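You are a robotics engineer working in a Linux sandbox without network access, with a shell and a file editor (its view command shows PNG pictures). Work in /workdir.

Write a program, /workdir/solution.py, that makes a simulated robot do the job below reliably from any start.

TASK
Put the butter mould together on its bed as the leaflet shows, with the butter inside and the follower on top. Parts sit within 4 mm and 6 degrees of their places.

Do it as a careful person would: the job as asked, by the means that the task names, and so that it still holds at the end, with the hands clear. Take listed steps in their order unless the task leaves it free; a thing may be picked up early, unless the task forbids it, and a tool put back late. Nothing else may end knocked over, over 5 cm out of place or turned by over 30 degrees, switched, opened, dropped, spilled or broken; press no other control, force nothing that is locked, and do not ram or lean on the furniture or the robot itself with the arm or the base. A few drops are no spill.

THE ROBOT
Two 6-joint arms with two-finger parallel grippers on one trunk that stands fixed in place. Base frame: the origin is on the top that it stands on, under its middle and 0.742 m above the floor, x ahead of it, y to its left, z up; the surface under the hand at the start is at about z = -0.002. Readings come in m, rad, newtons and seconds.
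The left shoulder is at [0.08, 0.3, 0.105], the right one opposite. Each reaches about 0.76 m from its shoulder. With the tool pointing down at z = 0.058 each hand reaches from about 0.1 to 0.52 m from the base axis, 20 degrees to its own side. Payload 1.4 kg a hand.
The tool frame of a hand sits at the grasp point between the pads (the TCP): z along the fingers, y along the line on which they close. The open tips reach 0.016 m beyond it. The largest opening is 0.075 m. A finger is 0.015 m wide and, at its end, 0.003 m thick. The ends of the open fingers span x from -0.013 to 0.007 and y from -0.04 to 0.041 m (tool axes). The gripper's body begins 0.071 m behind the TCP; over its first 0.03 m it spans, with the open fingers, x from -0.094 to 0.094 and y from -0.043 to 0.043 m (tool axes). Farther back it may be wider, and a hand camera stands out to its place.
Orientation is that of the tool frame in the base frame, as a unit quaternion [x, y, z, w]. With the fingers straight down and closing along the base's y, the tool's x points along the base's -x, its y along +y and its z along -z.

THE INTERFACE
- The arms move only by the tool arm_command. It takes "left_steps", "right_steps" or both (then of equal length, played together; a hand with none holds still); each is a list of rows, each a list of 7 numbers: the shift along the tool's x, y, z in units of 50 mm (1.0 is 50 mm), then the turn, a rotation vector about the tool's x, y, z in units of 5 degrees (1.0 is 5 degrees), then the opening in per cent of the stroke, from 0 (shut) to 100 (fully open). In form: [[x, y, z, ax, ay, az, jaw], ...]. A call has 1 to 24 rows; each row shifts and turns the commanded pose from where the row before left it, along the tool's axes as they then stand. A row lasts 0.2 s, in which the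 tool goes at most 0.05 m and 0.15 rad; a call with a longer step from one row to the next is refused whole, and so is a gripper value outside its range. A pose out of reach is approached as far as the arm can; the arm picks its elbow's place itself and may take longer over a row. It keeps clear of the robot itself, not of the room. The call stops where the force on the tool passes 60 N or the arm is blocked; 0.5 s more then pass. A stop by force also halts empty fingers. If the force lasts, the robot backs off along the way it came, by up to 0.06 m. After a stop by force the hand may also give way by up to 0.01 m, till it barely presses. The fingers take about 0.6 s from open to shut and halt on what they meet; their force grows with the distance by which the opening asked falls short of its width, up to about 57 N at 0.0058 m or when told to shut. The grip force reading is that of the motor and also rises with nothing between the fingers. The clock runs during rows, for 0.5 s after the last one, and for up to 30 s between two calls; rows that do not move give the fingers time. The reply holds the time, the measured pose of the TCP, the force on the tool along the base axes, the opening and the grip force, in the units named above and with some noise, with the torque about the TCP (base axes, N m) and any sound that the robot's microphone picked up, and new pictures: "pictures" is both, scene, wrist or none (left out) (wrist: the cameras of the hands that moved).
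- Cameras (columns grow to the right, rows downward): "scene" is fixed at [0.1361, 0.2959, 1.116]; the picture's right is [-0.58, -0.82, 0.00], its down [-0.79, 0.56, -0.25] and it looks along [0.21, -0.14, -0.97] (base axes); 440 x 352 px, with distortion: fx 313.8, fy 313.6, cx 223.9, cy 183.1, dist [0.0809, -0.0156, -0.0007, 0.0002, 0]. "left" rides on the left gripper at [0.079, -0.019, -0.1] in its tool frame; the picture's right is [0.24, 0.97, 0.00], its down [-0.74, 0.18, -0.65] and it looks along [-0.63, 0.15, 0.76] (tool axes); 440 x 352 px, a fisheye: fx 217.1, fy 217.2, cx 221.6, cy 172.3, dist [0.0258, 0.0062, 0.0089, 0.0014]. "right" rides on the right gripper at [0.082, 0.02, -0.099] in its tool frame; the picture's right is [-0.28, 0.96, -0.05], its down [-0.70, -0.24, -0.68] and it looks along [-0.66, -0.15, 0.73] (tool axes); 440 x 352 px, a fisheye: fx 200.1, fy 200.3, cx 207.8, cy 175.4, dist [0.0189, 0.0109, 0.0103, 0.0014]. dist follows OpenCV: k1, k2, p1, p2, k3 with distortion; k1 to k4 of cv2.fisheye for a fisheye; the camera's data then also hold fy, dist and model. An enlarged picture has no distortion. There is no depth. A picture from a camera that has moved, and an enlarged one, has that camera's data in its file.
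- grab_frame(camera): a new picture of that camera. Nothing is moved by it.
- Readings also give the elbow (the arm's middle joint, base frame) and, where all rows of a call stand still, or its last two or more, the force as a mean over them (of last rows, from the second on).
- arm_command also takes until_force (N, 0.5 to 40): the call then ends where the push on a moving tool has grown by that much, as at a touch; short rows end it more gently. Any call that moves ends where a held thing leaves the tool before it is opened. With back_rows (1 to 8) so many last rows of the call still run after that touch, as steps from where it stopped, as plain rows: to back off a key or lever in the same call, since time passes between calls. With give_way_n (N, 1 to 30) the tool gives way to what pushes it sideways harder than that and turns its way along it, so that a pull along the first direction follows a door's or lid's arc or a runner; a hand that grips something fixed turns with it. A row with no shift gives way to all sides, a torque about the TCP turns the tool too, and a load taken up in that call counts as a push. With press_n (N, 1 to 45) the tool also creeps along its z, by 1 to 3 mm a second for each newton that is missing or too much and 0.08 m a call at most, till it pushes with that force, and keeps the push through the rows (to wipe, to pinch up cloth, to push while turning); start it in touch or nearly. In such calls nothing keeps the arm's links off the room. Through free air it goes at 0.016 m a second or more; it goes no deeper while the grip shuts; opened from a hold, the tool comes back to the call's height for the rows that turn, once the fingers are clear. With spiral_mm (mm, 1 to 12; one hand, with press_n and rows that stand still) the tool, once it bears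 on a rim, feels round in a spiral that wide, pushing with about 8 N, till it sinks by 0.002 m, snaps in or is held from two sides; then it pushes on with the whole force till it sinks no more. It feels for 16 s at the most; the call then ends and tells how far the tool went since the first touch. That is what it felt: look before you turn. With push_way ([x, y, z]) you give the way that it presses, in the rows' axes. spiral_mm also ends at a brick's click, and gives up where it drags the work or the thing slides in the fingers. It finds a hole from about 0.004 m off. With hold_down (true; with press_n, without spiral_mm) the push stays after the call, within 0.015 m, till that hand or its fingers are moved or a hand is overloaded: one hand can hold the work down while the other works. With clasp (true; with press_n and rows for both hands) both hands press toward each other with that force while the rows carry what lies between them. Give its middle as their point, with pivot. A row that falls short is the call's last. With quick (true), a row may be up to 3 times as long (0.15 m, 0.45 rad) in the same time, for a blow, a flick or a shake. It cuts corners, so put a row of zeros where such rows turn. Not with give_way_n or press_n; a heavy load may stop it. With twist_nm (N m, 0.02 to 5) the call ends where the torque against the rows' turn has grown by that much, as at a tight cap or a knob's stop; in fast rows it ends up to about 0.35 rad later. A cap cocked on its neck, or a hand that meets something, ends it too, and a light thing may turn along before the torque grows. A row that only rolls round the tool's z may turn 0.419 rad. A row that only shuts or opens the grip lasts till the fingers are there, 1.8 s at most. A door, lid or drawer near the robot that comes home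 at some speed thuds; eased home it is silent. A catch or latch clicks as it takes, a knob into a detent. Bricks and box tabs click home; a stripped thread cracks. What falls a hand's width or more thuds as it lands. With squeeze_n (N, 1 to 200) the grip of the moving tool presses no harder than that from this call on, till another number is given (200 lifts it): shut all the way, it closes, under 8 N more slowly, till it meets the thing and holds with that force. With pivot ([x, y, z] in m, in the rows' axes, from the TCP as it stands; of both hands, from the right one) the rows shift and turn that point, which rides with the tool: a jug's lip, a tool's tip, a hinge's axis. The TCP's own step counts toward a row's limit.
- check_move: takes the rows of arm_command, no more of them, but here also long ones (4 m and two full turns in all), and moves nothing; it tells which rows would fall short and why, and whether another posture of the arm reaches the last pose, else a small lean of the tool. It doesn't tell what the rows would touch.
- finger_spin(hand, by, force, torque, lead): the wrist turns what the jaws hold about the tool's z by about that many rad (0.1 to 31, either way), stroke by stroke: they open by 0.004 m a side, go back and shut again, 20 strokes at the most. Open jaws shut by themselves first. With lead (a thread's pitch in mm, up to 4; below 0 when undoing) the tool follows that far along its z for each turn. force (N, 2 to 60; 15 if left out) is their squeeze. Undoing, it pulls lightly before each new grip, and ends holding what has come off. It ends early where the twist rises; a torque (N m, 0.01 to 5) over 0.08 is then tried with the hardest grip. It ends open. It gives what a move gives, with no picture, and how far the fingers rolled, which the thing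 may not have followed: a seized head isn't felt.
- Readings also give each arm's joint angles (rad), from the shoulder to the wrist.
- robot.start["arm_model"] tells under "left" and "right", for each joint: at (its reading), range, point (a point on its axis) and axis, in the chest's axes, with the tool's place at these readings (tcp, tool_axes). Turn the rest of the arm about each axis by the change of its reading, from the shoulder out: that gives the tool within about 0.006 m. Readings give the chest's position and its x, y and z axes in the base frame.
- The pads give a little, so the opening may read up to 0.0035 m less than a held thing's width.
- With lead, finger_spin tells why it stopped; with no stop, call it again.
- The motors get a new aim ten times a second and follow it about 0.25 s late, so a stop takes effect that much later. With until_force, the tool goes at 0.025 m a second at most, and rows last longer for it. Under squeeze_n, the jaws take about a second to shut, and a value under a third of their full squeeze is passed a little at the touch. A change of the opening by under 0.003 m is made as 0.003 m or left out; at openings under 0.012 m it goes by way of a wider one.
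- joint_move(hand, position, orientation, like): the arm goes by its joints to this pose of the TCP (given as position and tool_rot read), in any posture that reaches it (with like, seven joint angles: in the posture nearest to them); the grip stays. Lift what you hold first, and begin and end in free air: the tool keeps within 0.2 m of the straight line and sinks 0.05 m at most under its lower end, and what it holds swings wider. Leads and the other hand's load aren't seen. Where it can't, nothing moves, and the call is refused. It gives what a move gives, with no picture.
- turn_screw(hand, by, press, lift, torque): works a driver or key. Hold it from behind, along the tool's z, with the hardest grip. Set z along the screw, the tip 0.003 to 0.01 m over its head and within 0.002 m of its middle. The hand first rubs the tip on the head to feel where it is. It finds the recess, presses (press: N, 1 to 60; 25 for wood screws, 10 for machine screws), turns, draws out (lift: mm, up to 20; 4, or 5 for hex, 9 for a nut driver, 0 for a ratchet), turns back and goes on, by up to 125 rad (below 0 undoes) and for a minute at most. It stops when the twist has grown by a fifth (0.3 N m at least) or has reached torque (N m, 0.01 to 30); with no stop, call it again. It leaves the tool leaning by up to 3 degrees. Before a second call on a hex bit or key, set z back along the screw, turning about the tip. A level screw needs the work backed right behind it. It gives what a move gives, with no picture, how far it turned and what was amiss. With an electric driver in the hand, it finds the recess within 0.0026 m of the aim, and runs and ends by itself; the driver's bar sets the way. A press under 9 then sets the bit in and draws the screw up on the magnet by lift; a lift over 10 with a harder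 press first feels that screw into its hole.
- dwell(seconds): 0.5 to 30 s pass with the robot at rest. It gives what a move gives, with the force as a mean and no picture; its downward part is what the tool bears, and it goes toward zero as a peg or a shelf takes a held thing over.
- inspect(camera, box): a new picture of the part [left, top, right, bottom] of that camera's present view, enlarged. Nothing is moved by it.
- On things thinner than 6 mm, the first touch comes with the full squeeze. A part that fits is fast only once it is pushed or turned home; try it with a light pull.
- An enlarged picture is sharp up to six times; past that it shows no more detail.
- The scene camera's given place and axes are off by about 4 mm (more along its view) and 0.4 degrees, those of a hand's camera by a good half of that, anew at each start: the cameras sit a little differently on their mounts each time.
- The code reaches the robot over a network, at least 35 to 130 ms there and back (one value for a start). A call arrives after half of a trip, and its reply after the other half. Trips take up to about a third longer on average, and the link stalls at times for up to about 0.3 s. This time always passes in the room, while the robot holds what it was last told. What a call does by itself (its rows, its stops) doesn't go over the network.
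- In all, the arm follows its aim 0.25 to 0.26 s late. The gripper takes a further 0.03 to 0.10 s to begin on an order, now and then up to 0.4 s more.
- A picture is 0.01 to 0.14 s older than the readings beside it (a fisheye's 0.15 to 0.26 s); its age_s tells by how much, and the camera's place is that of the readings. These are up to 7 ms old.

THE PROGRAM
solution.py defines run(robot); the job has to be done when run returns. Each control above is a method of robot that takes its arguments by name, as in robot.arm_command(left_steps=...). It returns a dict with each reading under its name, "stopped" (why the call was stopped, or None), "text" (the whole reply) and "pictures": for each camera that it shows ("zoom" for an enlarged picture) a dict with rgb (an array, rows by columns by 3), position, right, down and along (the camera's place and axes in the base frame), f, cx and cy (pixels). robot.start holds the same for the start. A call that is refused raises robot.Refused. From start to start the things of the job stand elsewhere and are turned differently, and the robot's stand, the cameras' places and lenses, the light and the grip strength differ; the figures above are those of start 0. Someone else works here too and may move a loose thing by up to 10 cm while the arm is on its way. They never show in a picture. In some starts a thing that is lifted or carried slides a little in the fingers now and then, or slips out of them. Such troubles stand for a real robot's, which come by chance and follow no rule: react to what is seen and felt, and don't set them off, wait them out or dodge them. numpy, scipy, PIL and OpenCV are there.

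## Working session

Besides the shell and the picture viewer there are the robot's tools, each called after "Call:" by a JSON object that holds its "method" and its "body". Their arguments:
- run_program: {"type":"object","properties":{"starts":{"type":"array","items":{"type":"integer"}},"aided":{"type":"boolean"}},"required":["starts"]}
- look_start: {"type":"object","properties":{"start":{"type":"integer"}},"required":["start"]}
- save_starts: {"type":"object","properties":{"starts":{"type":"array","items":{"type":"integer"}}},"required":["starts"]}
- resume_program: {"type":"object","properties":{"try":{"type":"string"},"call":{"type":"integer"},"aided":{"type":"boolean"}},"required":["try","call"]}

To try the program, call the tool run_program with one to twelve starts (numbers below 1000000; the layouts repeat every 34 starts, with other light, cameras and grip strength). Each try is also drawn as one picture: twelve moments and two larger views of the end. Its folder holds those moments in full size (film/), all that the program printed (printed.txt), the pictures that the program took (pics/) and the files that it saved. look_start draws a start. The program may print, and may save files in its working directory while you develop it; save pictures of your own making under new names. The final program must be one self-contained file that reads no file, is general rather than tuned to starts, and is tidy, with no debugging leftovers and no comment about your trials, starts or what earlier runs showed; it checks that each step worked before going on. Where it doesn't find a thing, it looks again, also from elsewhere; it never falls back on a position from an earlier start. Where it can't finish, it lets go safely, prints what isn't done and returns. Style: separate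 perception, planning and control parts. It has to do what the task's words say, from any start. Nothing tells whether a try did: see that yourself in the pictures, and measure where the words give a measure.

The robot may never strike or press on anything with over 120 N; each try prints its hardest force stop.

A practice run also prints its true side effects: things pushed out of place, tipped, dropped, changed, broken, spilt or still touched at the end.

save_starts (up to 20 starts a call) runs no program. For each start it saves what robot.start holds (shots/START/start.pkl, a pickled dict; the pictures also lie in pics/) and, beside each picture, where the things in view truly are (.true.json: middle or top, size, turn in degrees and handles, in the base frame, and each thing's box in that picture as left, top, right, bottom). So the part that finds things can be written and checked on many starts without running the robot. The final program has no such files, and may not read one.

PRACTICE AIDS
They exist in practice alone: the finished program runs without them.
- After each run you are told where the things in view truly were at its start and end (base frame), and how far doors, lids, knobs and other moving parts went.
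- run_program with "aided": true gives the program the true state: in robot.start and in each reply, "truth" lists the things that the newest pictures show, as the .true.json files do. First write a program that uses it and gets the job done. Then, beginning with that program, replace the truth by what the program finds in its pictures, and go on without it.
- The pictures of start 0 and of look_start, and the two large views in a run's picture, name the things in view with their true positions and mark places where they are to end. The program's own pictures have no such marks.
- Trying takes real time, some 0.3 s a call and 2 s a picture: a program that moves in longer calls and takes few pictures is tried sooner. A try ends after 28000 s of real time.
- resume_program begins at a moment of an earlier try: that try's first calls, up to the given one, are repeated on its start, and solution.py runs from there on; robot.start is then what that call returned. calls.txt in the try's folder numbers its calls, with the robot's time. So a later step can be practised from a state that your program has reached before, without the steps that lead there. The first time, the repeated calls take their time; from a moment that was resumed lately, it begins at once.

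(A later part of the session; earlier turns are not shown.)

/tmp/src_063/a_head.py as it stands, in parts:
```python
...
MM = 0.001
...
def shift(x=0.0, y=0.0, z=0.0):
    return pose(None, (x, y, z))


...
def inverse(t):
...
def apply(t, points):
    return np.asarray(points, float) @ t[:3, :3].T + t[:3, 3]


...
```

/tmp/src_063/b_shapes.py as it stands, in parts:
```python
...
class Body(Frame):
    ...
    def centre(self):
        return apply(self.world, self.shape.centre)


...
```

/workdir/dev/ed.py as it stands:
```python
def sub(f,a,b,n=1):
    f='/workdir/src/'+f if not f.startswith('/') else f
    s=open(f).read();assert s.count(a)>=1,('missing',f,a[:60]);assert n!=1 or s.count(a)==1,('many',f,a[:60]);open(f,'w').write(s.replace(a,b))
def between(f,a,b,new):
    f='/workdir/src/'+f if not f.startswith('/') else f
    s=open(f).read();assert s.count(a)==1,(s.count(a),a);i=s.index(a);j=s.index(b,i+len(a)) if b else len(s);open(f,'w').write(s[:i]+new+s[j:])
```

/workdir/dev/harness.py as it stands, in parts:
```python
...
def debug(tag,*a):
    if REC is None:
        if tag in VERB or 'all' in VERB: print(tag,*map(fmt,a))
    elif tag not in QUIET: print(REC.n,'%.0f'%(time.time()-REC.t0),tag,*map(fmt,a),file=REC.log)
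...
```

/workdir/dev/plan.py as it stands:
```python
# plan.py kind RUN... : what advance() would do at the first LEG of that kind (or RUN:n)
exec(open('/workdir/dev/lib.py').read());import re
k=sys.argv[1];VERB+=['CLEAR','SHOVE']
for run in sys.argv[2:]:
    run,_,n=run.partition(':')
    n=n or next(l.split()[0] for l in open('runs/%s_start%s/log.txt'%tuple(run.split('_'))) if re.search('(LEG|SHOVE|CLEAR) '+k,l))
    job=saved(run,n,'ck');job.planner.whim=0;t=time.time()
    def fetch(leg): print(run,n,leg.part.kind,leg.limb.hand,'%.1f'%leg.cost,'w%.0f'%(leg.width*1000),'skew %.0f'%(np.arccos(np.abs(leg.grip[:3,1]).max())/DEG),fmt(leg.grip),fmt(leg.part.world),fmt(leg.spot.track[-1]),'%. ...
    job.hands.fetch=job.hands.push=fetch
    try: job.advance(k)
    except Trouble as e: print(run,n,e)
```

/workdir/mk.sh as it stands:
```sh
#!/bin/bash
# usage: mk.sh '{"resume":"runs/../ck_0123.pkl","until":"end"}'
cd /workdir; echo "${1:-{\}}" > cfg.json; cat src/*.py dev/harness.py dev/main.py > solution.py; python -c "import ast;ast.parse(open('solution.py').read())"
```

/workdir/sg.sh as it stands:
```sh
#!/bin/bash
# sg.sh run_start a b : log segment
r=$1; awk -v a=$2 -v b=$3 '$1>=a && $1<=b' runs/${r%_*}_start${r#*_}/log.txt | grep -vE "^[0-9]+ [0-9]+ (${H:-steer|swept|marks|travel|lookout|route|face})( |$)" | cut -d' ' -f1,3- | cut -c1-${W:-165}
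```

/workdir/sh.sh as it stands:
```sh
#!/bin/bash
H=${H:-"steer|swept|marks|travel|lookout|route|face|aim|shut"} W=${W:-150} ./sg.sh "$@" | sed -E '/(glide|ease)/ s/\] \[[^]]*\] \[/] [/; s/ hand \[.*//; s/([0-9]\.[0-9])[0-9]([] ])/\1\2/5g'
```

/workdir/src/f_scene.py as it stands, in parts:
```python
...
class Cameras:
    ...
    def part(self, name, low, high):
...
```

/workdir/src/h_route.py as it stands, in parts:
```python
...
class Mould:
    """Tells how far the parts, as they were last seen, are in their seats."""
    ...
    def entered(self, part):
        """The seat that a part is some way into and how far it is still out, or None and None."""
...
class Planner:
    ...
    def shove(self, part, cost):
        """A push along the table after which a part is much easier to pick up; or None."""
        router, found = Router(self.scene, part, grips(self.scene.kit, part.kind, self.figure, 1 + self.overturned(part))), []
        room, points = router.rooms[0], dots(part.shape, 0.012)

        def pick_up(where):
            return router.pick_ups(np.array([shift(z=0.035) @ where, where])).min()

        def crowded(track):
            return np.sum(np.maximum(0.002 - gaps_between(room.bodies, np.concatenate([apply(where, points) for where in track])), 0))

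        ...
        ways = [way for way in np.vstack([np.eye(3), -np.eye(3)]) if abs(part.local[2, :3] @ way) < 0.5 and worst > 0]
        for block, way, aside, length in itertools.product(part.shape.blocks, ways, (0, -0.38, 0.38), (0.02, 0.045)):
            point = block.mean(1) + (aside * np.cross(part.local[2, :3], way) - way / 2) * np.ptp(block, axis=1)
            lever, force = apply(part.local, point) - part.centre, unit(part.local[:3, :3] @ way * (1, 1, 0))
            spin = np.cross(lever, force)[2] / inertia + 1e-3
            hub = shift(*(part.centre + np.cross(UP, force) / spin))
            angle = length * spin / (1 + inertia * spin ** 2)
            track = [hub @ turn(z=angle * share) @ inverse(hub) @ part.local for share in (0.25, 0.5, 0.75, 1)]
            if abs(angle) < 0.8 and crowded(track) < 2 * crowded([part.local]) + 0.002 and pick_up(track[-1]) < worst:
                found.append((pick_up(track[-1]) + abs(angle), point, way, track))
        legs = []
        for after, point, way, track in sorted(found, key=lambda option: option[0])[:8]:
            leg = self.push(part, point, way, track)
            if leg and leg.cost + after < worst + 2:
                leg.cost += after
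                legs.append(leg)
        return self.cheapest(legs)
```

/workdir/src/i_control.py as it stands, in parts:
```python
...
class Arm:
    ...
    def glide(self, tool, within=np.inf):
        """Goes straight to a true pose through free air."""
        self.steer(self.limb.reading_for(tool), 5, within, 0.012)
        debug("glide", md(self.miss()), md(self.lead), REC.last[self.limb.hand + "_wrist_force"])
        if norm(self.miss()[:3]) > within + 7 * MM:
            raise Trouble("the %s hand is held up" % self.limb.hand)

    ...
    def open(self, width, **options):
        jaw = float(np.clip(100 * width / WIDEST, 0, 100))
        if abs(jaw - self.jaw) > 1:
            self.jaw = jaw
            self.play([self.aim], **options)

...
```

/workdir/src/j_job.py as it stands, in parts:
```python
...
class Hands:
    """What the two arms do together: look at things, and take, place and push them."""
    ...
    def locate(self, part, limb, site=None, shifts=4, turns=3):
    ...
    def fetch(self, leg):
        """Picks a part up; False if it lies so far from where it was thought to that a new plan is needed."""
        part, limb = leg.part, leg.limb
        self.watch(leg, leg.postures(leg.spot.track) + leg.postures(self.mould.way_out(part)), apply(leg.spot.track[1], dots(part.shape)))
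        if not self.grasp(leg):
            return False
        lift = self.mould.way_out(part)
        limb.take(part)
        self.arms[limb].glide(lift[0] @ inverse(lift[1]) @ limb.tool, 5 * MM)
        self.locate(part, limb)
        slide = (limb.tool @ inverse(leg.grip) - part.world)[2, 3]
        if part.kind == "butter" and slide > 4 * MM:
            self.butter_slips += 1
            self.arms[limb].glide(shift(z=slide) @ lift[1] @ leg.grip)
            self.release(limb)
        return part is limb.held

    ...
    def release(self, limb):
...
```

View /tmp/a.png

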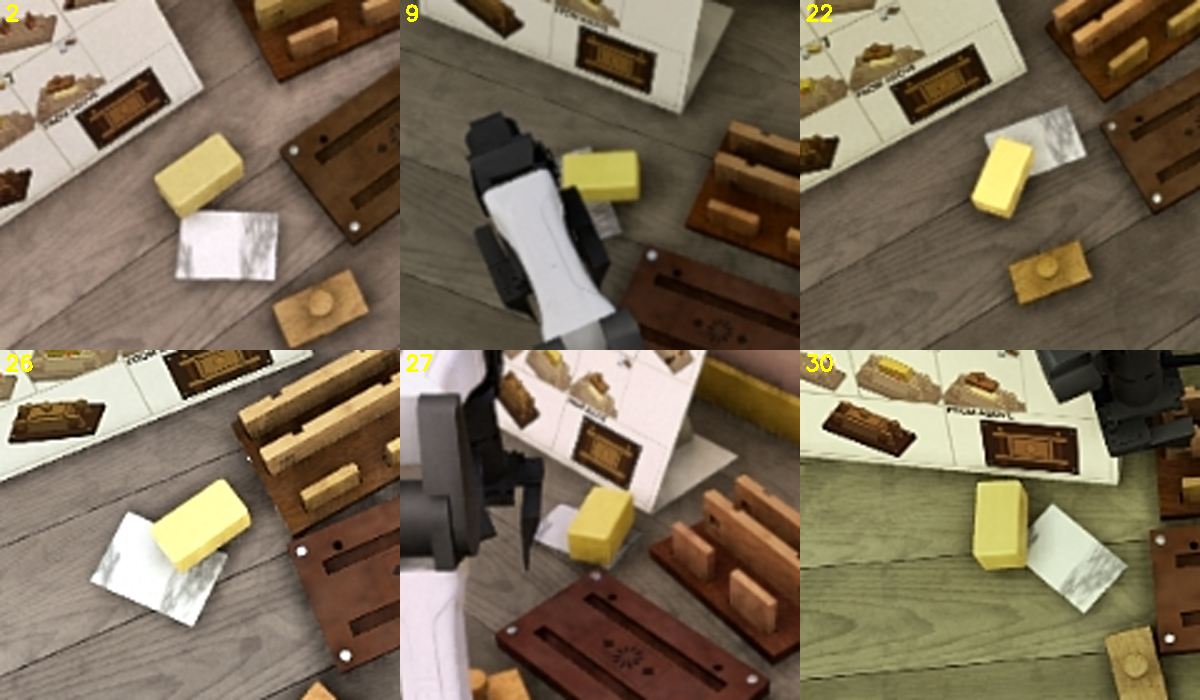

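```bash
cd /workdir && cat dev/main.py; cat > dev/h_butter.py <<'EOF'
_und=Mould.undone
Mould.undone=lambda self:[k for k in _und(self) if k=='butter']
job.checked=True
job.hands.examine0=job.hands.examine
Hands.examine=(lambda f:lambda self,parts:f(self,parts) if parts else [])(Hands.examine)
del job.hands.examine0
EOF
./mk.sh '{"hook":"h_butter.py","cap":700}'
```

```text
def report(job):
    S=job.scene;o=[]
    for p in S.bodies:
        seat,out=job.mould.entered(p)
        if seat is not None: a,g=job.mould.offset(p,seat);o.append('%s %.1f/%.1f'%(p.kind[:3],norm(a)/MM,g/DEG))
    debug('END',S.bed.local,S.kit.scale,*o)
def run(robot):
    global REC
    cfg=json.load(open('/workdir/cfg.json'))
    REC=robot=Rec(robot)
    try:
        if cfg.get('resume'):
            job=restore(glob.glob('/workdir/'+cfg['resume'])[0]);REC.n=int(cfg['resume'][-8:-4])
        else:
            job=Job(robot)
            if not cfg.get("nosurvey"): job.hands.survey()
        if cfg.get('hook'): exec(open('/workdir/dev/'+cfg['hook']).read(),dict(globals(),job=job,cfg=cfg))
        for _ in range(cfg.get('steps',job.MOST_STEPS)):
            debug_save('ck',job,job.scene.kit)
            if cfg.get('until')=='survey' and not (job.scene.missing() and job.looks>0): break
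            if cfg.get('until','survey')!='survey' and cfg['until'] not in job.mould.undone(): break
            if REC.n>cfg.get('cap',2200): debug('FAIL','cap');break
            if not job.attempt(): break
    except Exception as e:
        debug('FAIL',traceback.format_exc());print(REC.n,repr(e))
    json.dump(REC.truths,open('truth.json','w'))
    job.finish()
    if job.scene.bed: report(job)
    debug('TIME','real %.0f wait %.0f sim %.0f'%(time.time()-REC.t0,REC.wait,REC.t))
```

Call:
{"method": "run_program", "body": {"starts": [410,417,430,434,435,438,444,464,472], "aided": true}}

```text
start 410: the program ran to its end; ended at 165 s after 152 calls; force stops 0; side effects: none; picture: runs/065_start410/film.png
truly, at the start (base frame, m): long mould side middle [0.378, -0.191, 0.037], turned 174.0 degrees; short mould end middle [0.444, -0.131, 0.033], turned 171.0 degrees; tie bar middle [0.403, 0.258, 0.009], turned -137.0 degrees; brass pin middle [0.255, 0.202, 0.004], turned 169.0 degrees; long mould side middle [0.372, -0.244, 0.037], turned 174.0 degrees; short mould end middle [0.327, -0.118, 0.033], turned 172.0 degrees; tie bar middle [0.148, -0.039, 0.009], turned 179.0 degrees; brass pin middle [0.1, 0.003, 0.004], turned -3.0 degrees; butter pat middle [0.679, -0.048, 0.025], turned -175.0 degrees; knobbed follower middle [0.642, 0.185, 0.025], turned -9.0 degrees; board holder middle [0.379, -0.184, 0.006], turned 174.0 degrees; pin holder middle [0.209, 0.082, 0.02], turned 155.0 degrees; marble slab middle [0.696, 0.046, 0.0], turned 145.0 degrees; butter mould leaflet middle [0.821, -0.248, 0.127], turned -176.0 degrees
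truly, at the end (base frame, m): long mould side middle [0.378, -0.191, 0.037], turned 174.0 degrees; short mould end middle [0.444, -0.131, 0.033], turned 171.0 degrees; tie bar middle [0.403, 0.258, 0.009], turned -137.0 degrees; brass pin middle [0.255, 0.202, 0.004], turned 169.0 degrees; long mould side middle [0.372, -0.244, 0.037], turned 174.0 degrees; short mould end middle [0.327, -0.118, 0.033], turned 172.0 degrees; tie bar middle [0.148, -0.039, 0.009], turned 179.0 degrees; brass pin middle [0.1, 0.003, 0.004], turned -3.0 degrees; butter pat middle [0.42, 0.052, 0.044], turned -177.0 degrees; knobbed follower middle [0.642, 0.185, 0.025], turned -9.0 degrees; board holder middle [0.379, -0.184, 0.006], turned 174.0 degrees; pin holder middle [0.209, 0.082, 0.02], turned 155.0 degrees
The mould is put together.

start 417: the program ran to its end; ended at 326 s after 334 calls; force stops 0; side effects: none; picture: runs/065_start417/film.png
truly, at the start (base frame, m): long mould side middle [0.441, -0.018, 0.031], turned -137.0 degrees; short mould end middle [0.439, 0.061, 0.027], turned 43.0 degrees; tie bar middle [0.021, -0.113, 0.006], turned 137.0 degrees; brass pin middle [0.153, 0.218, 0.001], turned -171.0 degrees; long mould side middle [0.473, -0.053, 0.031], turned -137.0 degrees; short mould end middle [0.362, -0.01, 0.027], turned 43.0 degrees; tie bar middle [0.193, -0.208, 0.006], turned 133.0 degrees; brass pin middle [0.21, 0.175, 0.001], turned -71.0 degrees; butter pat middle [0.569, 0.188, 0.024], turned -112.0 degrees; knobbed follower middle [0.239, 0.296, 0.02], turned -24.0 degrees; marble slab middle [0.566, 0.227, -0.002], turned 175.0 degrees; buttermilk jug middle [0.216, -0.462, 0.1], turned 67.0 degrees;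 board holder middle [0.437, -0.013, 0.003], turned -137.0 degrees; pin holder middle [0.134, 0.079, 0.038], turned -168.0 degrees
truly, at the end (base frame, m): long mould side middle [0.441, -0.018, 0.031], turned -137.0 degrees; short mould end middle [0.439, 0.061, 0.027], turned 43.0 degrees; tie bar middle [0.021, -0.113, 0.006], turned 137.0 degrees; brass pin middle [0.153, 0.218, 0.001], turned -171.0 degrees; long mould side middle [0.473, -0.053, 0.031], turned -137.0 degrees; short mould end middle [0.362, -0.01, 0.027], turned 43.0 degrees; tie bar middle [0.193, -0.208, 0.006], turned 133.0 degrees; brass pin middle [0.21, 0.175, 0.001], turned -71.0 degrees; butter pat middle [0.319, 0.139, 0.038], turned -137.0 degrees; knobbed follower middle [0.239, 0.296, 0.02], turned -24.0 degrees; buttermilk jug middle [0.216, -0.462, 0.1], turned 67.0 degrees; board holder middle [0.437, -0.013, 0.003], turned -137.0 degrees; marble slab middle [0.566, 0.227, -0.002], turned 175.0 degrees; pin holder middle [0.134, 0.079, 0.038], turned -168.0 degrees
The mould is put together.

start 430: the program ran to its end; ended at 353 s after 301 calls; force stops 0; side effects: none; picture: runs/065_start430/film.png
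truly, at the start (base frame, m): long mould side middle [0.512, 0.133, 0.032], turned -124.0 degrees; short mould end middle [0.492, 0.21, 0.028], turned 58.0 degrees; tie bar middle [0.178, 0.351, 0.007], turned 146.0 degrees; brass pin middle [0.256, -0.032, 0.002], turned 163.0 degrees; long mould side middle [0.552, 0.107, 0.032], turned -124.0 degrees; short mould end middle [0.433, 0.123, 0.028], turned 56.0 degrees; tie bar middle [0.135, -0.017, 0.007], turned 121.0 degrees; brass pin middle [0.394, 0.009, 0.002], turned -103.0 degrees; butter pat middle [0.596, 0.427, 0.026], turned 90.0 degrees; knobbed follower middle [0.494, 0.523, 0.021], turned -141.0 degrees; buttermilk jug middle [0.337, -0.412, 0.101], turned 29.0 degrees
truly, at the end (base frame, m): long mould side middle [0.512, 0.133, 0.032], turned -124.0 degrees; short mould end middle [0.492, 0.21, 0.028], turned 58.0 degrees; tie bar middle [0.178, 0.351, 0.007], turned 146.0 degrees; brass pin middle [0.256, -0.032, 0.002], turned 163.0 degrees; long mould side middle [0.552, 0.107, 0.032], turned -124.0 degrees; short mould end middle [0.433, 0.123, 0.028], turned 56.0 degrees; tie bar middle [0.135, -0.017, 0.007], turned 121.0 degrees; brass pin middle [0.394, 0.009, 0.002], turned -103.0 degrees; butter pat middle [0.361, 0.261, 0.039], turned 49.0 degrees; knobbed follower middle [0.494, 0.523, 0.021], turned -141.0 degrees; buttermilk jug middle [0.337, -0.412, 0.101], turned 29.0 degrees; pin holder middle [0.187, 0.161, 0.011], turned -162.0 degrees; marble slab middle [0.578, 0.364, 0.0], turned -139.0 degrees; board holder middle [0.507, 0.137, 0.004], turned -124.0 degrees
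The mould is put together.

start 434: the program ran to its end; ended at 161 s after 153 calls; force stops 0; side effects: none; picture: runs/065_start434/film.png
truly, at the start (base frame, m): long mould side middle [0.477, 0.156, 0.04], turned -121.0 degrees; short mould end middle [0.452, 0.239, 0.035], turned 58.0 degrees; tie bar middle [0.266, 0.053, 0.012], turned 44.0 degrees; brass pin middle [0.154, 0.336, 0.007], turned -85.0 degrees; long mould side middle [0.522, 0.128, 0.04], turned -122.0 degrees; short mould end middle [0.391, 0.14, 0.035], turned 58.0 degrees; tie bar middle [0.2, -0.08, 0.012], turned 146.0 degrees; brass pin middle [0.042, 0.128, 0.007], turned -95.0 degrees; butter pat middle [0.565, 0.35, 0.03], turned 67.0 degrees; knobbed follower middle [0.313, 0.481, 0.027], turned 166.0 degrees; buttermilk jug middle [0.257, -0.461, 0.105], turned 120.0 degrees; pin holder middle [0.135, 0.14, 0.016], turned -90.0 degrees; board holder middle [0.472, 0.159, 0.009], turned -122.0 degrees; marble slab middle [0.589, 0.415, 0.004], turned -175.0 degrees
truly, at the end (base frame, m): long mould side middle [0.477, 0.156, 0.04], turned -121.0 degrees; short mould end middle [0.452, 0.239, 0.035], turned 58.0 degrees; tie bar middle [0.266, 0.053, 0.012], turned 44.0 degrees; brass pin middle [0.154, 0.336, 0.007], turned -85.0 degrees; long mould side middle [0.522, 0.128, 0.04], turned -122.0 degrees; short mould end middle [0.391, 0.14, 0.035], turned 58.0 degrees; tie bar middle [0.2, -0.08, 0.012], turned 146.0 degrees; brass pin middle [0.042, 0.128, 0.007], turned -95.0 degrees; butter pat middle [0.315, 0.26, 0.047], turned 50.0 degrees; knobbed follower middle [0.313, 0.481, 0.027], turned 166.0 degrees; buttermilk jug middle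 [0.257, -0.461, 0.105], turned 120.0 degrees; marble slab middle [0.589, 0.415, 0.004], turned -175.0 degrees; board holder middle [0.472, 0.159, 0.009], turned -122.0 degrees; pin holder middle [0.135, 0.14, 0.016], turned -90.0 degrees
The mould is put together.

start 435: the program ran to its end; ended at 152 s after 137 calls; force stops 0; side effects: none; picture: runs/065_start435/film.png
truly, at the start (base frame, m): long mould side middle [0.49, -0.025, 0.039], turned -146.0 degrees; short mould end middle [0.501, 0.063, 0.035], turned 34.0 degrees; tie bar middle [0.263, -0.062, 0.011], turned 45.0 degrees; brass pin middle [0.345, -0.169, 0.006], turned 128.0 degrees; long mould side middle [0.52, -0.069, 0.039], turned -146.0 degrees; short mould end middle [0.403, -0.003, 0.035], turned 34.0 degrees; tie bar middle [0.026, -0.104, 0.011], turned -31.0 degrees; brass pin middle [0.129, 0.16, 0.006], turned 108.0 degrees; butter pat middle [0.575, 0.182, 0.03], turned -19.0 degrees; knobbed follower middle [0.286, 0.316, 0.027], turned 111.0 degrees; marble slab middle [0.588, 0.208, 0.002], turned -123.0 degrees; buttermilk jug middle [0.151, -0.475, 0.103], turned 108.0 degrees; board holder middle [0.486, -0.02, 0.008], turned -146.0 degrees; pin holder middle [0.111, 0.066, 0.016], turned -116.0 degrees
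truly, at the end (base frame, m): long mould side middle [0.49, -0.025, 0.039], turned -146.0 degrees; short mould end middle [0.501, 0.063, 0.035], turned 34.0 degrees; tie bar middle [0.263, -0.062, 0.011], turned 45.0 degrees; brass pin middle [0.345, -0.169, 0.006], turned 128.0 degrees; long mould side middle [0.52, -0.069, 0.039], turned -146.0 degrees; short mould end middle [0.403, -0.003, 0.035], turned 34.0 degrees; tie bar middle [0.026, -0.104, 0.011], turned -31.0 degrees; brass pin middle [0.129, 0.16, 0.006], turned 108.0 degrees; butter pat middle [0.337, 0.148, 0.047], turned 44.0 degrees; knobbed follower middle [0.286, 0.316, 0.027], turned 111.0 degrees; buttermilk jug middle [0.151, -0.475, 0.103], turned 108.0 degrees; board holder middle [0.486, -0.02, 0.008], turned -146.0 degrees; marble slab middle [0.588, 0.208, 0.002], turned -123.0 degrees
The mould is put together.

start 438: the program ran to its end; ended at 352 s after 361 calls; force stops 0; side effects: none; picture: runs/065_start438/film.png
truly, at the start (base frame, m): long mould side middle [0.292, -0.208, 0.038], turned 171.0 degrees; short mould end middle [0.36, -0.152, 0.033], turned -9.0 degrees; tie bar middle [0.223, 0.159, 0.01], turned -51.0 degrees; brass pin middle [0.441, 0.189, 0.005], turned -129.0 degrees; long mould side middle [0.284, -0.26, 0.038], turned 171.0 degrees; short mould end middle [0.245, -0.134, 0.033], turned -9.0 degrees; tie bar middle [0.064, -0.107, 0.01], turned 178.0 degrees; brass pin middle [0.447, 0.126, 0.005], turned 84.0 degrees; butter pat middle [0.629, -0.17, 0.028], turned 78.0 degrees; knobbed follower middle [0.504, 0.053, 0.026], turned 90.0 degrees; board holder middle [0.293, -0.202, 0.007], turned 171.0 degrees; marble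 slab middle [0.557, -0.116, 0.002], turned 126.0 degrees; butter mould leaflet middle [0.644, -0.364, 0.133], turned 161.0 degrees; pin holder middle [0.118, 0.025, 0.045], turned -39.0 degrees
truly, at the end (base frame, m): long mould side middle [0.292, -0.208, 0.038], turned 171.0 degrees; short mould end middle [0.36, -0.152, 0.033], turned -9.0 degrees; tie bar middle [0.223, 0.159, 0.01], turned -51.0 degrees; brass pin middle [0.441, 0.189, 0.005], turned -129.0 degrees; long mould side middle [0.284, -0.26, 0.038], turned 171.0 degrees; short mould end middle [0.245, -0.134, 0.033], turned -9.0 degrees; tie bar middle [0.064, -0.107, 0.01], turned 178.0 degrees; brass pin middle [0.447, 0.126, 0.005], turned 84.0 degrees; butter pat middle [0.319, -0.019, 0.045], turned -7.0 degrees; knobbed follower middle [0.504, 0.053, 0.026], turned 90.0 degrees; board holder middle [0.293, -0.202, 0.007], turned 171.0 degrees; marble slab middle [0.557, -0.116, 0.002], turned 126.0 degrees; butter mould leaflet middle [0.644, -0.364, 0.133], turned 161.0 degrees; pin holder middle [0.118, 0.025, 0.045], turned -39.0 degrees
The mould is put together.

start 444: the program ran to its end; ended at 272 s after 244 calls; force stops 0; side effects: none; picture: runs/065_start444/film.png
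truly, at the start (base frame, m): long mould side middle [0.378, -0.191, 0.037], turned 174.0 degrees; short mould end middle [0.444, -0.131, 0.033], turned 171.0 degrees; tie bar middle [0.403, 0.258, 0.009], turned -137.0 degrees; brass pin middle [0.255, 0.202, 0.004], turned 169.0 degrees; long mould side middle [0.372, -0.244, 0.037], turned 174.0 degrees; short mould end middle [0.327, -0.118, 0.033], turned 172.0 degrees; tie bar middle [0.148, -0.039, 0.009], turned 179.0 degrees; brass pin middle [0.1, 0.003, 0.004], turned -3.0 degrees; butter pat middle [0.679, -0.047, 0.025], turned -175.0 degrees; knobbed follower middle [0.642, 0.185, 0.025], turned -9.0 degrees; board holder middle [0.379, -0.184, 0.006], turned 174.0 degrees; pin holder middle [0.209, 0.082, 0.02], turned 155.0 degrees; marble slab middle [0.696, 0.046, 0.0], turned 145.0 degrees; butter mould leaflet middle [0.821, -0.248, 0.127], turned -176.0 degrees
truly, at the end (base frame, m): long mould side middle [0.378, -0.191, 0.037], turned 174.0 degrees; short mould end middle [0.444, -0.131, 0.033], turned 171.0 degrees; tie bar middle [0.403, 0.258, 0.009], turned -137.0 degrees; brass pin middle [0.255, 0.202, 0.004], turned 169.0 degrees; long mould side middle [0.372, -0.244, 0.037], turned 174.0 degrees; short mould end middle [0.327, -0.118, 0.033], turned 172.0 degrees; tie bar middle [0.148, -0.039, 0.009], turned 179.0 degrees; brass pin middle [0.1, 0.003, 0.004], turned -3.0 degrees; butter pat middle [0.419, 0.053, 0.044], turned -175.0 degrees; knobbed follower middle [0.642, 0.185, 0.025], turned -9.0 degrees; board holder middle [0.379, -0.184, 0.006], turned 174.0 degrees; pin holder middle [0.209, 0.082, 0.02], turned 155.0 degrees
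The mould is put together.

start 464: the program ran to its end; ended at 291 s after 287 calls; force stops 0; side effects: none; picture: runs/065_start464/film.png
truly, at the start (base frame, m): long mould side middle [0.512, 0.133, 0.032], turned -124.0 degrees; short mould end middle [0.492, 0.21, 0.028], turned 59.0 degrees; tie bar middle [0.178, 0.351, 0.007], turned 146.0 degrees; brass pin middle [0.256, -0.032, 0.002], turned 163.0 degrees; long mould side middle [0.552, 0.107, 0.032], turned -124.0 degrees; short mould end middle [0.433, 0.123, 0.028], turned 56.0 degrees; tie bar middle [0.135, -0.017, 0.007], turned 121.0 degrees; brass pin middle [0.394, 0.009, 0.002], turned -103.0 degrees; butter pat middle [0.596, 0.427, 0.026], turned 90.0 degrees; knobbed follower middle [0.494, 0.523, 0.021], turned -141.0 degrees; buttermilk jug middle [0.337, -0.412, 0.101], turned 29.0 degrees
truly, at the end (base frame, m): long mould side middle [0.512, 0.133, 0.032], turned -124.0 degrees; short mould end middle [0.492, 0.21, 0.028], turned 59.0 degrees; tie bar middle [0.178, 0.351, 0.007], turned 146.0 degrees; brass pin middle [0.256, -0.032, 0.002], turned 163.0 degrees; long mould side middle [0.552, 0.107, 0.032], turned -124.0 degrees; short mould end middle [0.433, 0.123, 0.028], turned 56.0 degrees; tie bar middle [0.135, -0.017, 0.007], turned 121.0 degrees; brass pin middle [0.394, 0.009, 0.002], turned -103.0 degrees; butter pat middle [0.358, 0.263, 0.039], turned 50.0 degrees; knobbed follower middle [0.494, 0.523, 0.021], turned -141.0 degrees; buttermilk jug middle [0.337, -0.412, 0.101], turned 29.0 degrees; pin holder middle [0.187, 0.161, 0.011], turned -162.0 degrees; marble slab middle [0.579, 0.364, 0.0], turned -140.0 degrees
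The mould is put together.

start 472: the program ran to its end; ended at 215 s after 202 calls; force stops 0; side effects: none; picture: runs/065_start472/film.png
truly, at the start (base frame, m): long mould side middle [0.292, -0.208, 0.038], turned 171.0 degrees; short mould end middle [0.36, -0.152, 0.033], turned -9.0 degrees; tie bar middle [0.223, 0.159, 0.01], turned -51.0 degrees; brass pin middle [0.432, 0.147, 0.005], turned -98.0 degrees; long mould side middle [0.284, -0.26, 0.038], turned 171.0 degrees; short mould end middle [0.245, -0.134, 0.033], turned -9.0 degrees; tie bar middle [0.064, -0.107, 0.01], turned 178.0 degrees; brass pin middle [0.451, 0.093, 0.005], turned 127.0 degrees; butter pat middle [0.629, -0.17, 0.028], turned 78.0 degrees; knobbed follower middle [0.504, 0.053, 0.026], turned 90.0 degrees; board holder middle [0.293, -0.202, 0.007], turned 171.0 degrees; marble slab middle [0.557, -0.116, 0.002], turned 126.0 degrees; butter mould leaflet middle [0.644, -0.364, 0.133], turned 161.0 degrees; pin holder middle [0.118, 0.025, 0.045], turned -39.0 degrees
truly, at the end (base frame, m): long mould side middle [0.292, -0.208, 0.038], turned 171.0 degrees; short mould end middle [0.36, -0.152, 0.033], turned -9.0 degrees; tie bar middle [0.223, 0.159, 0.01], turned -51.0 degrees; brass pin middle [0.432, 0.147, 0.005], turned -98.0 degrees; long mould side middle [0.284, -0.26, 0.038], turned 171.0 degrees; short mould end middle [0.245, -0.134, 0.033], turned -9.0 degrees; tie bar middle [0.064, -0.107, 0.01], turned 178.0 degrees; brass pin middle [0.451, 0.093, 0.005], turned 127.0 degrees; butter pat middle [0.701, -0.182, 0.022], turned 83.0 degrees; knobbed follower middle [0.504, 0.053, 0.026], turned 90.0 degrees; board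 holder middle [0.293, -0.202, 0.007], turned 171.0 degrees; marble slab middle [0.557, -0.116, 0.002], turned 126.0 degrees; butter mould leaflet middle [0.644, -0.364, 0.133], turned 161.0 degrees; pin holder middle [0.118, 0.025, 0.045], turned -39.0 degrees
193 Trouble('the hands cannot get at what comes next')
Not in place: butter.
```

```bash
cd /workdir && rm -rf runs/065*/pics; cat > bl.sh <<'EOF'
for s in "$@"; do echo == $s; grep -E "pinch|LEG butter|SHOVE|TROUBLE|LOST|pushed|placed butter|FAIL" runs/${s/_/_start}/log.txt | awk '/pinch/{printf "%.1f:%.1f ", $(NF-2),$NF; next}{$2="";print}' | sed -E 's/([0-9])\.[0-9]+([ >\]])/\1\2/3g' | cut -c1-${W:-150}; done
EOF
bash bl.sh 065_{410,417,430,434,435,438,444,464,472}
```

```text
== 065_410
43  LEG butter right 6.57 <-6.8 0.0 34.2 0.0 130.0 -0.0> <680.6 -46.3 4.3 2.3 -2.8 5.2> <423.6 51.3 44.0 0.0 0.0 3.3>
1.4:2.1 3.0:4.8 3.1:5.0 138  placed butter True [-0.08 0.76 0.72] 0.55
== 065_417
74  LEG butter left 6.31 <0.4 -2.7 43.6 1.3 -169.4 -14.8> <567.9 184.8 2.6 1.8 -3.4 -112.2> <313.8 136.3 34.8 -0.0 -0.0 -137.0>
1.5:3.0 2.6:3.6 2.9:4.2 3.0:8.3 174  TROUBLE stopped in row 3 (left hand): the held thing left the tool; the commanded pose is now the measured one
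178  LOST butter <319.1 134.8 60.3 1.4 -0.6 -137.2>
210  LEG butter left 0.22 <1.0 0.0 42.5 180.0 0.0 0.0> <322.6 122.6 16.1 0.5 -1.2 -134.0> <313.8 136.3 34.8 -0.0 -0.0 -137.0>
2.0:2.1 3.0:5.3 3.2:5.6 3.3:6.2 319  placed butter True [0.54 0.14 0.56] 0.11
== 065_430
43  LEG butter left 7.51 <-3.1 2.6 42.8 164.5 3.9 44.1> <602.3 420.5 9.8 -2.9 -1.9 90.1> <366.3 255.6 40.6 0.0 0.0 49.5>
1.4:0.8 3.4:5.5 98  SHOVE butter 10.87 2.08 left <595.7 420.2 10.1 -0.3 -0.1 91.2> <603.6 419.0 10.1 -0.3 -0.0 71.9>
125  pushed [-0.68 -0.51 -1.02 0.01 -0.37 1.03]
125  LEG butter left 1.12 <-4.4 0.0 41.1 169.1 0.0 61.6> <603.8 418.2 9.1 -0.1 -0.4 72.9> <366.3 255.6 40.6 0.0 0.0 49.5>
1.8:2.9 3.6:8.2 186  LEG butter left 0.92 <-3.1 0.0 41.8 173.9 0.0 46.6> <601.5 416.8 7.6 -0.5 -0.5 72.6> <366.3 255.6 40.6 0.0 0.0 49.5>
1.7:2.6 3.5:5.8 3.5:5.3 3.3:7.5 286  placed butter True [-0.01 -0.53 -0.06] 0.36
== 065_434
43  LEG butter left 0.41 <-0.4 0.0 46.0 179.3 0.0 15.7> <569.5 355.6 3.5 3.5 -4.4 66.8> <316.4 262.9 41.6 0.0 0.0 52.4>
2.0:2.5 3.2:5.0 3.1:5.3 138  placed butter True [0.03 -0.32 -0.21] 0.46
== 065_435
43  LEG butter left 0.43 <4.9 -0.0 45.1 -173.9 0.0 46.6> <578.0 185.4 4.3 -0.8 -2.1 161.0> <339.7 151.3 41.9 -0.0 -0.0 -136.1>
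1.9:2.4 3.1:5.0 122  placed butter True [0.36 0.42 0.48] 0.23
== 065_438
77  SHOVE butter 11.95 7.14 right <627.2 -169.7 3.5 2.3 4.0 -102.1> <644.0 -143.6 3.5 4.0 3.5 -139.6>
107  TROUBLE the butter is not where it was
122  LOST butter <640.1 -146.2 -2.3 3.3 3.6 -139.6>
147  SHOVE butter inf 7.27 right <636.1 -162.1 4.1 -7.2 10.8 -113.8> <651.1 -172.3 4.1 -3.5 14.7 -153.5>
181  pushed [-9.46 11.81 -2.53 11.16 -0.69 8.93]
181  SHOVE butter 9.07 4.35 right <664.5 -178.2 -0.6 0.1 -0.3 -145.2> <676.8 -172.0 -0.6 0.1 -0.3 -161.8>
211  pushed [-0.92 1.90 -0.40 3.00 0.67 11.99]
211  LEG butter right 5.14 <16.4 0.0 34.9 169.1 0.0 -61.6> <678.3 -173.6 -1.0 1.6 -4.2 -149.8> <319.0 -19.2 41.5 0.0 0.0 171.5>
1.4:2.1 3.1:4.7 3.0:4.8 3.2:5.0 3.2:5.4 311  TROUBLE the right hand is held up
346  placed butter True [1.27 -0.01 0.17] 0.44
== 065_444
40  SHOVE butter inf 3.92 left <684.8 -49.6 2.0 1.6 -3.4 5.3> <689.0 -94.4 2.0 1.6 -3.4 5.3>
77  pushed [-3.41 1.71 -3.04 -1.51 2.32 -5.09]
77  LEG butter right 2.60 <-6.8 0.0 34.4 0.0 130.0 0.0> <685.6 -92.9 -1.2 0.1 -1.0 0.2> <425.5 48.8 42.0 0.0 0.0 3.3>
1.9:2.6 3.2:4.5 3.2:4.9 3.2:4.8 3.2:5.0 3.3:5.3 229  placed butter True [-1.50 -0.02 0.39] 0.40
== 065_464
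43  SHOVE butter 10.82 2.13 left <610.0 420.8 7.5 2.8 -2.4 -88.6> <619.7 449.0 7.5 2.0 -3.6 -129.0>
72  TROUBLE the butter is not where it was
89  LOST butter <618.8 446.8 8.2 2.0 -3.9 -129.0>
112  LEG butter left 1.18 <5.9 0.0 40.2 169.1 0.0 -61.6> <603.2 464.4 3.1 2.3 -8.1 -110.1> <374.5 250.2 38.0 -0.0 -0.0 -129.7>
1.1:1.2 2.6:3.7 2.7:4.2 3.0:4.8 3.1:5.1 247  placed butter True [2.30 -3.64 -0.33] 0.85
272  placed butter True [1.16 -2.77 -0.14] 0.65
== 065_472
43  SHOVE butter 20.38 13.85 right <631.6 -170.3 4.6 -0.7 5.9 -102.1> <648.6 -143.4 4.6 1.4 6.6 -139.4>
53  TROUBLE the butter is not where it was
68  LOST butter <631.6 -170.3 4.6 -0.7 5.9 -102.1>
96  TROUBLE the hands cannot get at what comes next
106  TROUBLE the hands cannot get at what comes next
116  TROUBLE the hands cannot get at what comes next
126  TROUBLE the hands cannot get at what comes next
136  TROUBLE the hands cannot get at what comes next
146  TROUBLE the hands cannot get at what comes next
155  TROUBLE the hands cannot get at what comes next
164  TROUBLE the hands cannot get at what comes next
174  TROUBLE the hands cannot get at what comes next
183  TROUBLE the hands cannot get at what comes next
193  FAIL Traceback (most recent call last):
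```

```bash
cd /workdir; H="steer|swept|marks|travel|lookout|route|face|aim" ./sh.sh 065_417 140 178 | cut -c1-150; echo; H="steer|swept|marks|travel|lookout|route|face|aim" ./sh.sh 065_430 160 186 | cut -c1-150; H="steer|swept|marks|travel|lookout|route|face|aim" ./sh.sh 065_438 298 322 | cut -c1-150
```

```text
151 pinch 53.85 3.03 50.70 8.35
153 shut 50.70 8.40
154 glide [-2.31 -0.38 -2.58 0.07 0.6 -0.1] [-1.3 0.8 -0.8]
158 look butter held 4 0.56 369 0.92 0.99 all 0.54 body [0.4 -1.3 0.1 0.9 -0.3 0.4]
158 BRING False 0.04 <-0.2 -1.6 40.9 0.5 -169.3 -13.2> <313.8 136.3 34.8 -0.0 -0.0 -137.0>
164 look butter held 4 0.61 423 0.87 0.99 all 0.61 body [-0.2 0.1 0.4 1.0 0.2 0.1]
165 glide [-0.93 0.41 -0.36 0.06 0.4 0.0] [-0.6 0.7 -1.8]
166 glide [-0.67 -0.16 -0.17 -0.14 -0.0 0.0] [0.4 -0.4 -0.1]
170 look butter held 4 0.61 413 0.87 0.99 all 0.59 body [0.0 0.0 -0.0 0.2 -0.1 0.0]
171 glide [-0.30 0.36 -0.41 -0.10 0.0 0.1] [0.6 -0.5 -1.0]
172 ease 1 2 [0.08 0.28 0.58 0.12 0.1 0.1] [-0.6 0.1 -0.7]
173 ease 2 2 [0.26 -0.10 0.26 0.16 0.1 -0.2] [-0.2 0.2 -0.7]
174 STOPPED stopped in row 3 (left hand): the held thing left the tool; the commanded pose is now the measured one
174 TROUBLE stopped in row 3 (left hand): the held thing left the tool; the commanded pose is now the measured one
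178 shut 0.00 45.70
178 LOST butter <319.1 134.8 60.3 1.4 -0.6 -137.2>

174 pinch 50.95 3.61 48.00 8.22
176 shut 48.00 7.80
177 glide [-0.38 -0.71 -2.93 -0.33 0.2 -0.2] [0.4 0.2 -2.2]
180 look butter held 3 0.70 239 0.88 0.99 all 0.61 body [-1.0 -0.9 -0.5 -1.1 4.5 -0.6]
181 glide [1.31 -0.39 0.49 -0.07 -0.4 0.1] [0.0 0.6 -1.1]
183 glide [-0.44 1.63 2.17 0.11 -0.0 0.0] [-0.1 0.8 -0.2]
186 look butter  3 0.77 392 0.99 1.00 all 0.65 body [-0.5 1.3 0.7 0.5 -4.6 0.4]
186 released butter []
186 LEG butter left 0.92 <-3.1 0.0 41.8 173.9 0.0 46.6> <601.5 416.8 7.6 -0.5 -0.5 72.6> <366.3 255.6 40.6 0.0 0.0 49.5>
304 pinch 55.69 3.23 53.50 5.42
306 shut 53.50 5.40
311 glide [10.77 0.69 21.42 -0.37 -2.2 0.5] [1.2 -0.4 -1.5]
311 TROUBLE the right hand is held up
313 shut 75.00 0.00
315 shut 53.50 5.20
316 glide [10.95 1.65 6.31 0.05 -0.0 -0.1] [-1.1 -0.1 -0.3]
320 look butter held 4 0.54 430 0.83 1.00 all 0.54 body [-0.7 -1.0 0.4 -0.4 2.1 -0.9]
320 BRING False 1.15 <13.6 -0.2 31.2 170.2 1.3 -56.9> <319.0 -19.2 45.7 0.0 0.0 171.5>
```

```bash
cd /workdir && export OMP_NUM_THREADS=1; cat > /tmp/e.py <<'EOF'
exec(open('dev/ed.py').read())
between('j_job.py','''        self.arms[limb].glide(lift[0] @ inverse(lift[1]) @ limb.tool, 5 * MM)''','''            self.release(limb)
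        return part is limb.held''','''        taken, middle = limb.tool, apply(part.local, part.shape.centre)
        self.arms[limb].glide(lift[0] @ inverse(lift[1]) @ taken, 5 * MM)
        self.locate(part, limb)
        slide = apply(limb.tool, middle)[2] - part.centre[2]
        if part.kind == "butter" and slide > 4 * MM:
            self.butter_slips += 1
            self.arms[limb].glide(shift(z=slide) @ taken)
''')
sub('j_job.py','''        self.locate(part, limb)
        debug("pushed"''','''        wayward = 1 if self.mould.entered(part)[0] is not None else 3
        self.locate(part, limb, shifts=4 * wayward, turns=3 * wayward)
        debug("pushed"''')
sub('h_route.py','''            if abs(angle) < 0.8 and crowded(track) < 2 * crowded([part.local]) + 0.002 and pick_up(track[-1]) < worst:
                found.append((pick_up(track[-1]) + abs(angle), point, way, track))
''','''            if abs(angle) < 0.8 and crowded(track) < 2 * crowded([part.local]) + 0.002:
                after = pick_up(track[-1])
                if min(after, worst) > 2 * self.DEAR:
                    after = min(after, pick_up(track[-1] @ inverse(part.local) @ track[-1]) + self.DEAR)
                found += [(after + abs(angle), point, way, track)] * bool(after < worst)
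''')
sub('h_route.py','''"""A push along the table after which a part is much easier to pick up; or None."""''','''"""A push along the table after which, or after one more like it, a part is much easier to pick up; or None."""''')
EOF
python /tmp/e.py; python dev/plan.py butter 065_472:96; python dev/stuck.py 065_472 96 butter
```

```text
SHOVE butter inf 13.86 right <706.1 -186.4 -4.1 -0.7 1.4 -96.9> <722.0 -194.0 -4.1 -0.2 1.8 -136.4>
065_472 96 butter right 13.9 w0 skew 40 <-32.9 -44.0 34.0 91.1 -136.7 -69.5> <706.1 -186.4 -4.1 -0.7 1.4 -96.9> <722.0 -194.0 -4.1 -0.2 1.8 -136.4> 2s
<706.1 -186.4 -4.1 -0.7 1.4 -96.9> 5 None over False
0 src 0/[inf inf] 0/[inf inf] goals [[0.09 0.09] [0.35 0.35] [0.62 0.62] [0.89 0.89] [1.15 1.15]] [[0.09 0.09] [0.35 0.35] [0.62 0.62] [0.89 0.89] [1.15 1.15]]
1 src 0/[inf inf] 0/[inf inf] goals [[0.04 0.04] [0.31 0.31] [0.58 0.58] [0.84 0.84] [1.11 1.11]] [[0.04 0.04] [0.31 0.31] [0.58 0.58] [0.84 0.84] [1.11 1.11]]
rests 186
```

View /tmp/a.png

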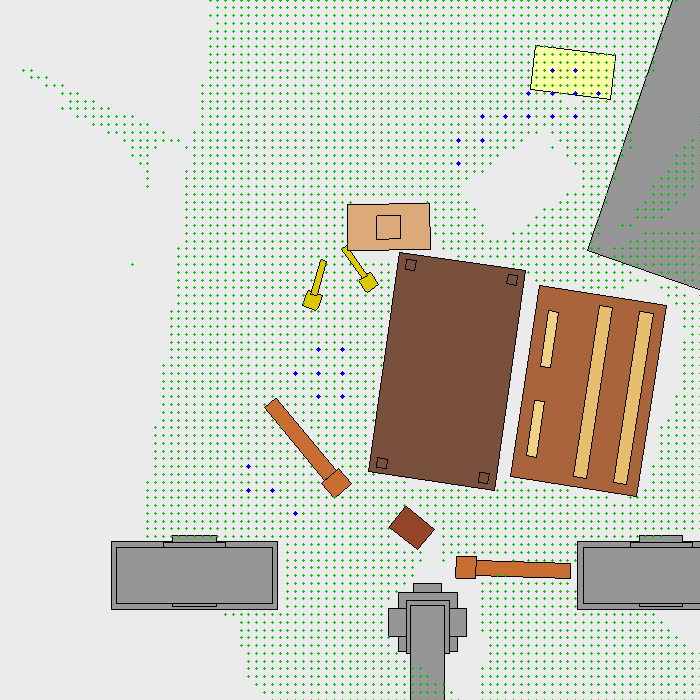

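```bash
cd /workdir && sed -i "s|cfg=json.load(open('/workdir/cfg.json'))|cfg=CFG|" dev/main.py && cat > mk.sh <<'EOF'
#!/bin/bash
cd /workdir; echo "${1:-{\}}" > cfg.json; (cat src/*.py dev/harness.py; echo "CFG=$(cat cfg.json)"; cat dev/main.py) > solution.py; python -c "import ast;ast.parse(open('solution.py').read())"
EOF
./mk.sh '{"cap":2400}'; grep -n "^CFG" solution.py; df -h . | tail -1
```

```text
3237:CFG={"cap":2400}
/dev/vda        252G   40G   43G  49% /
```

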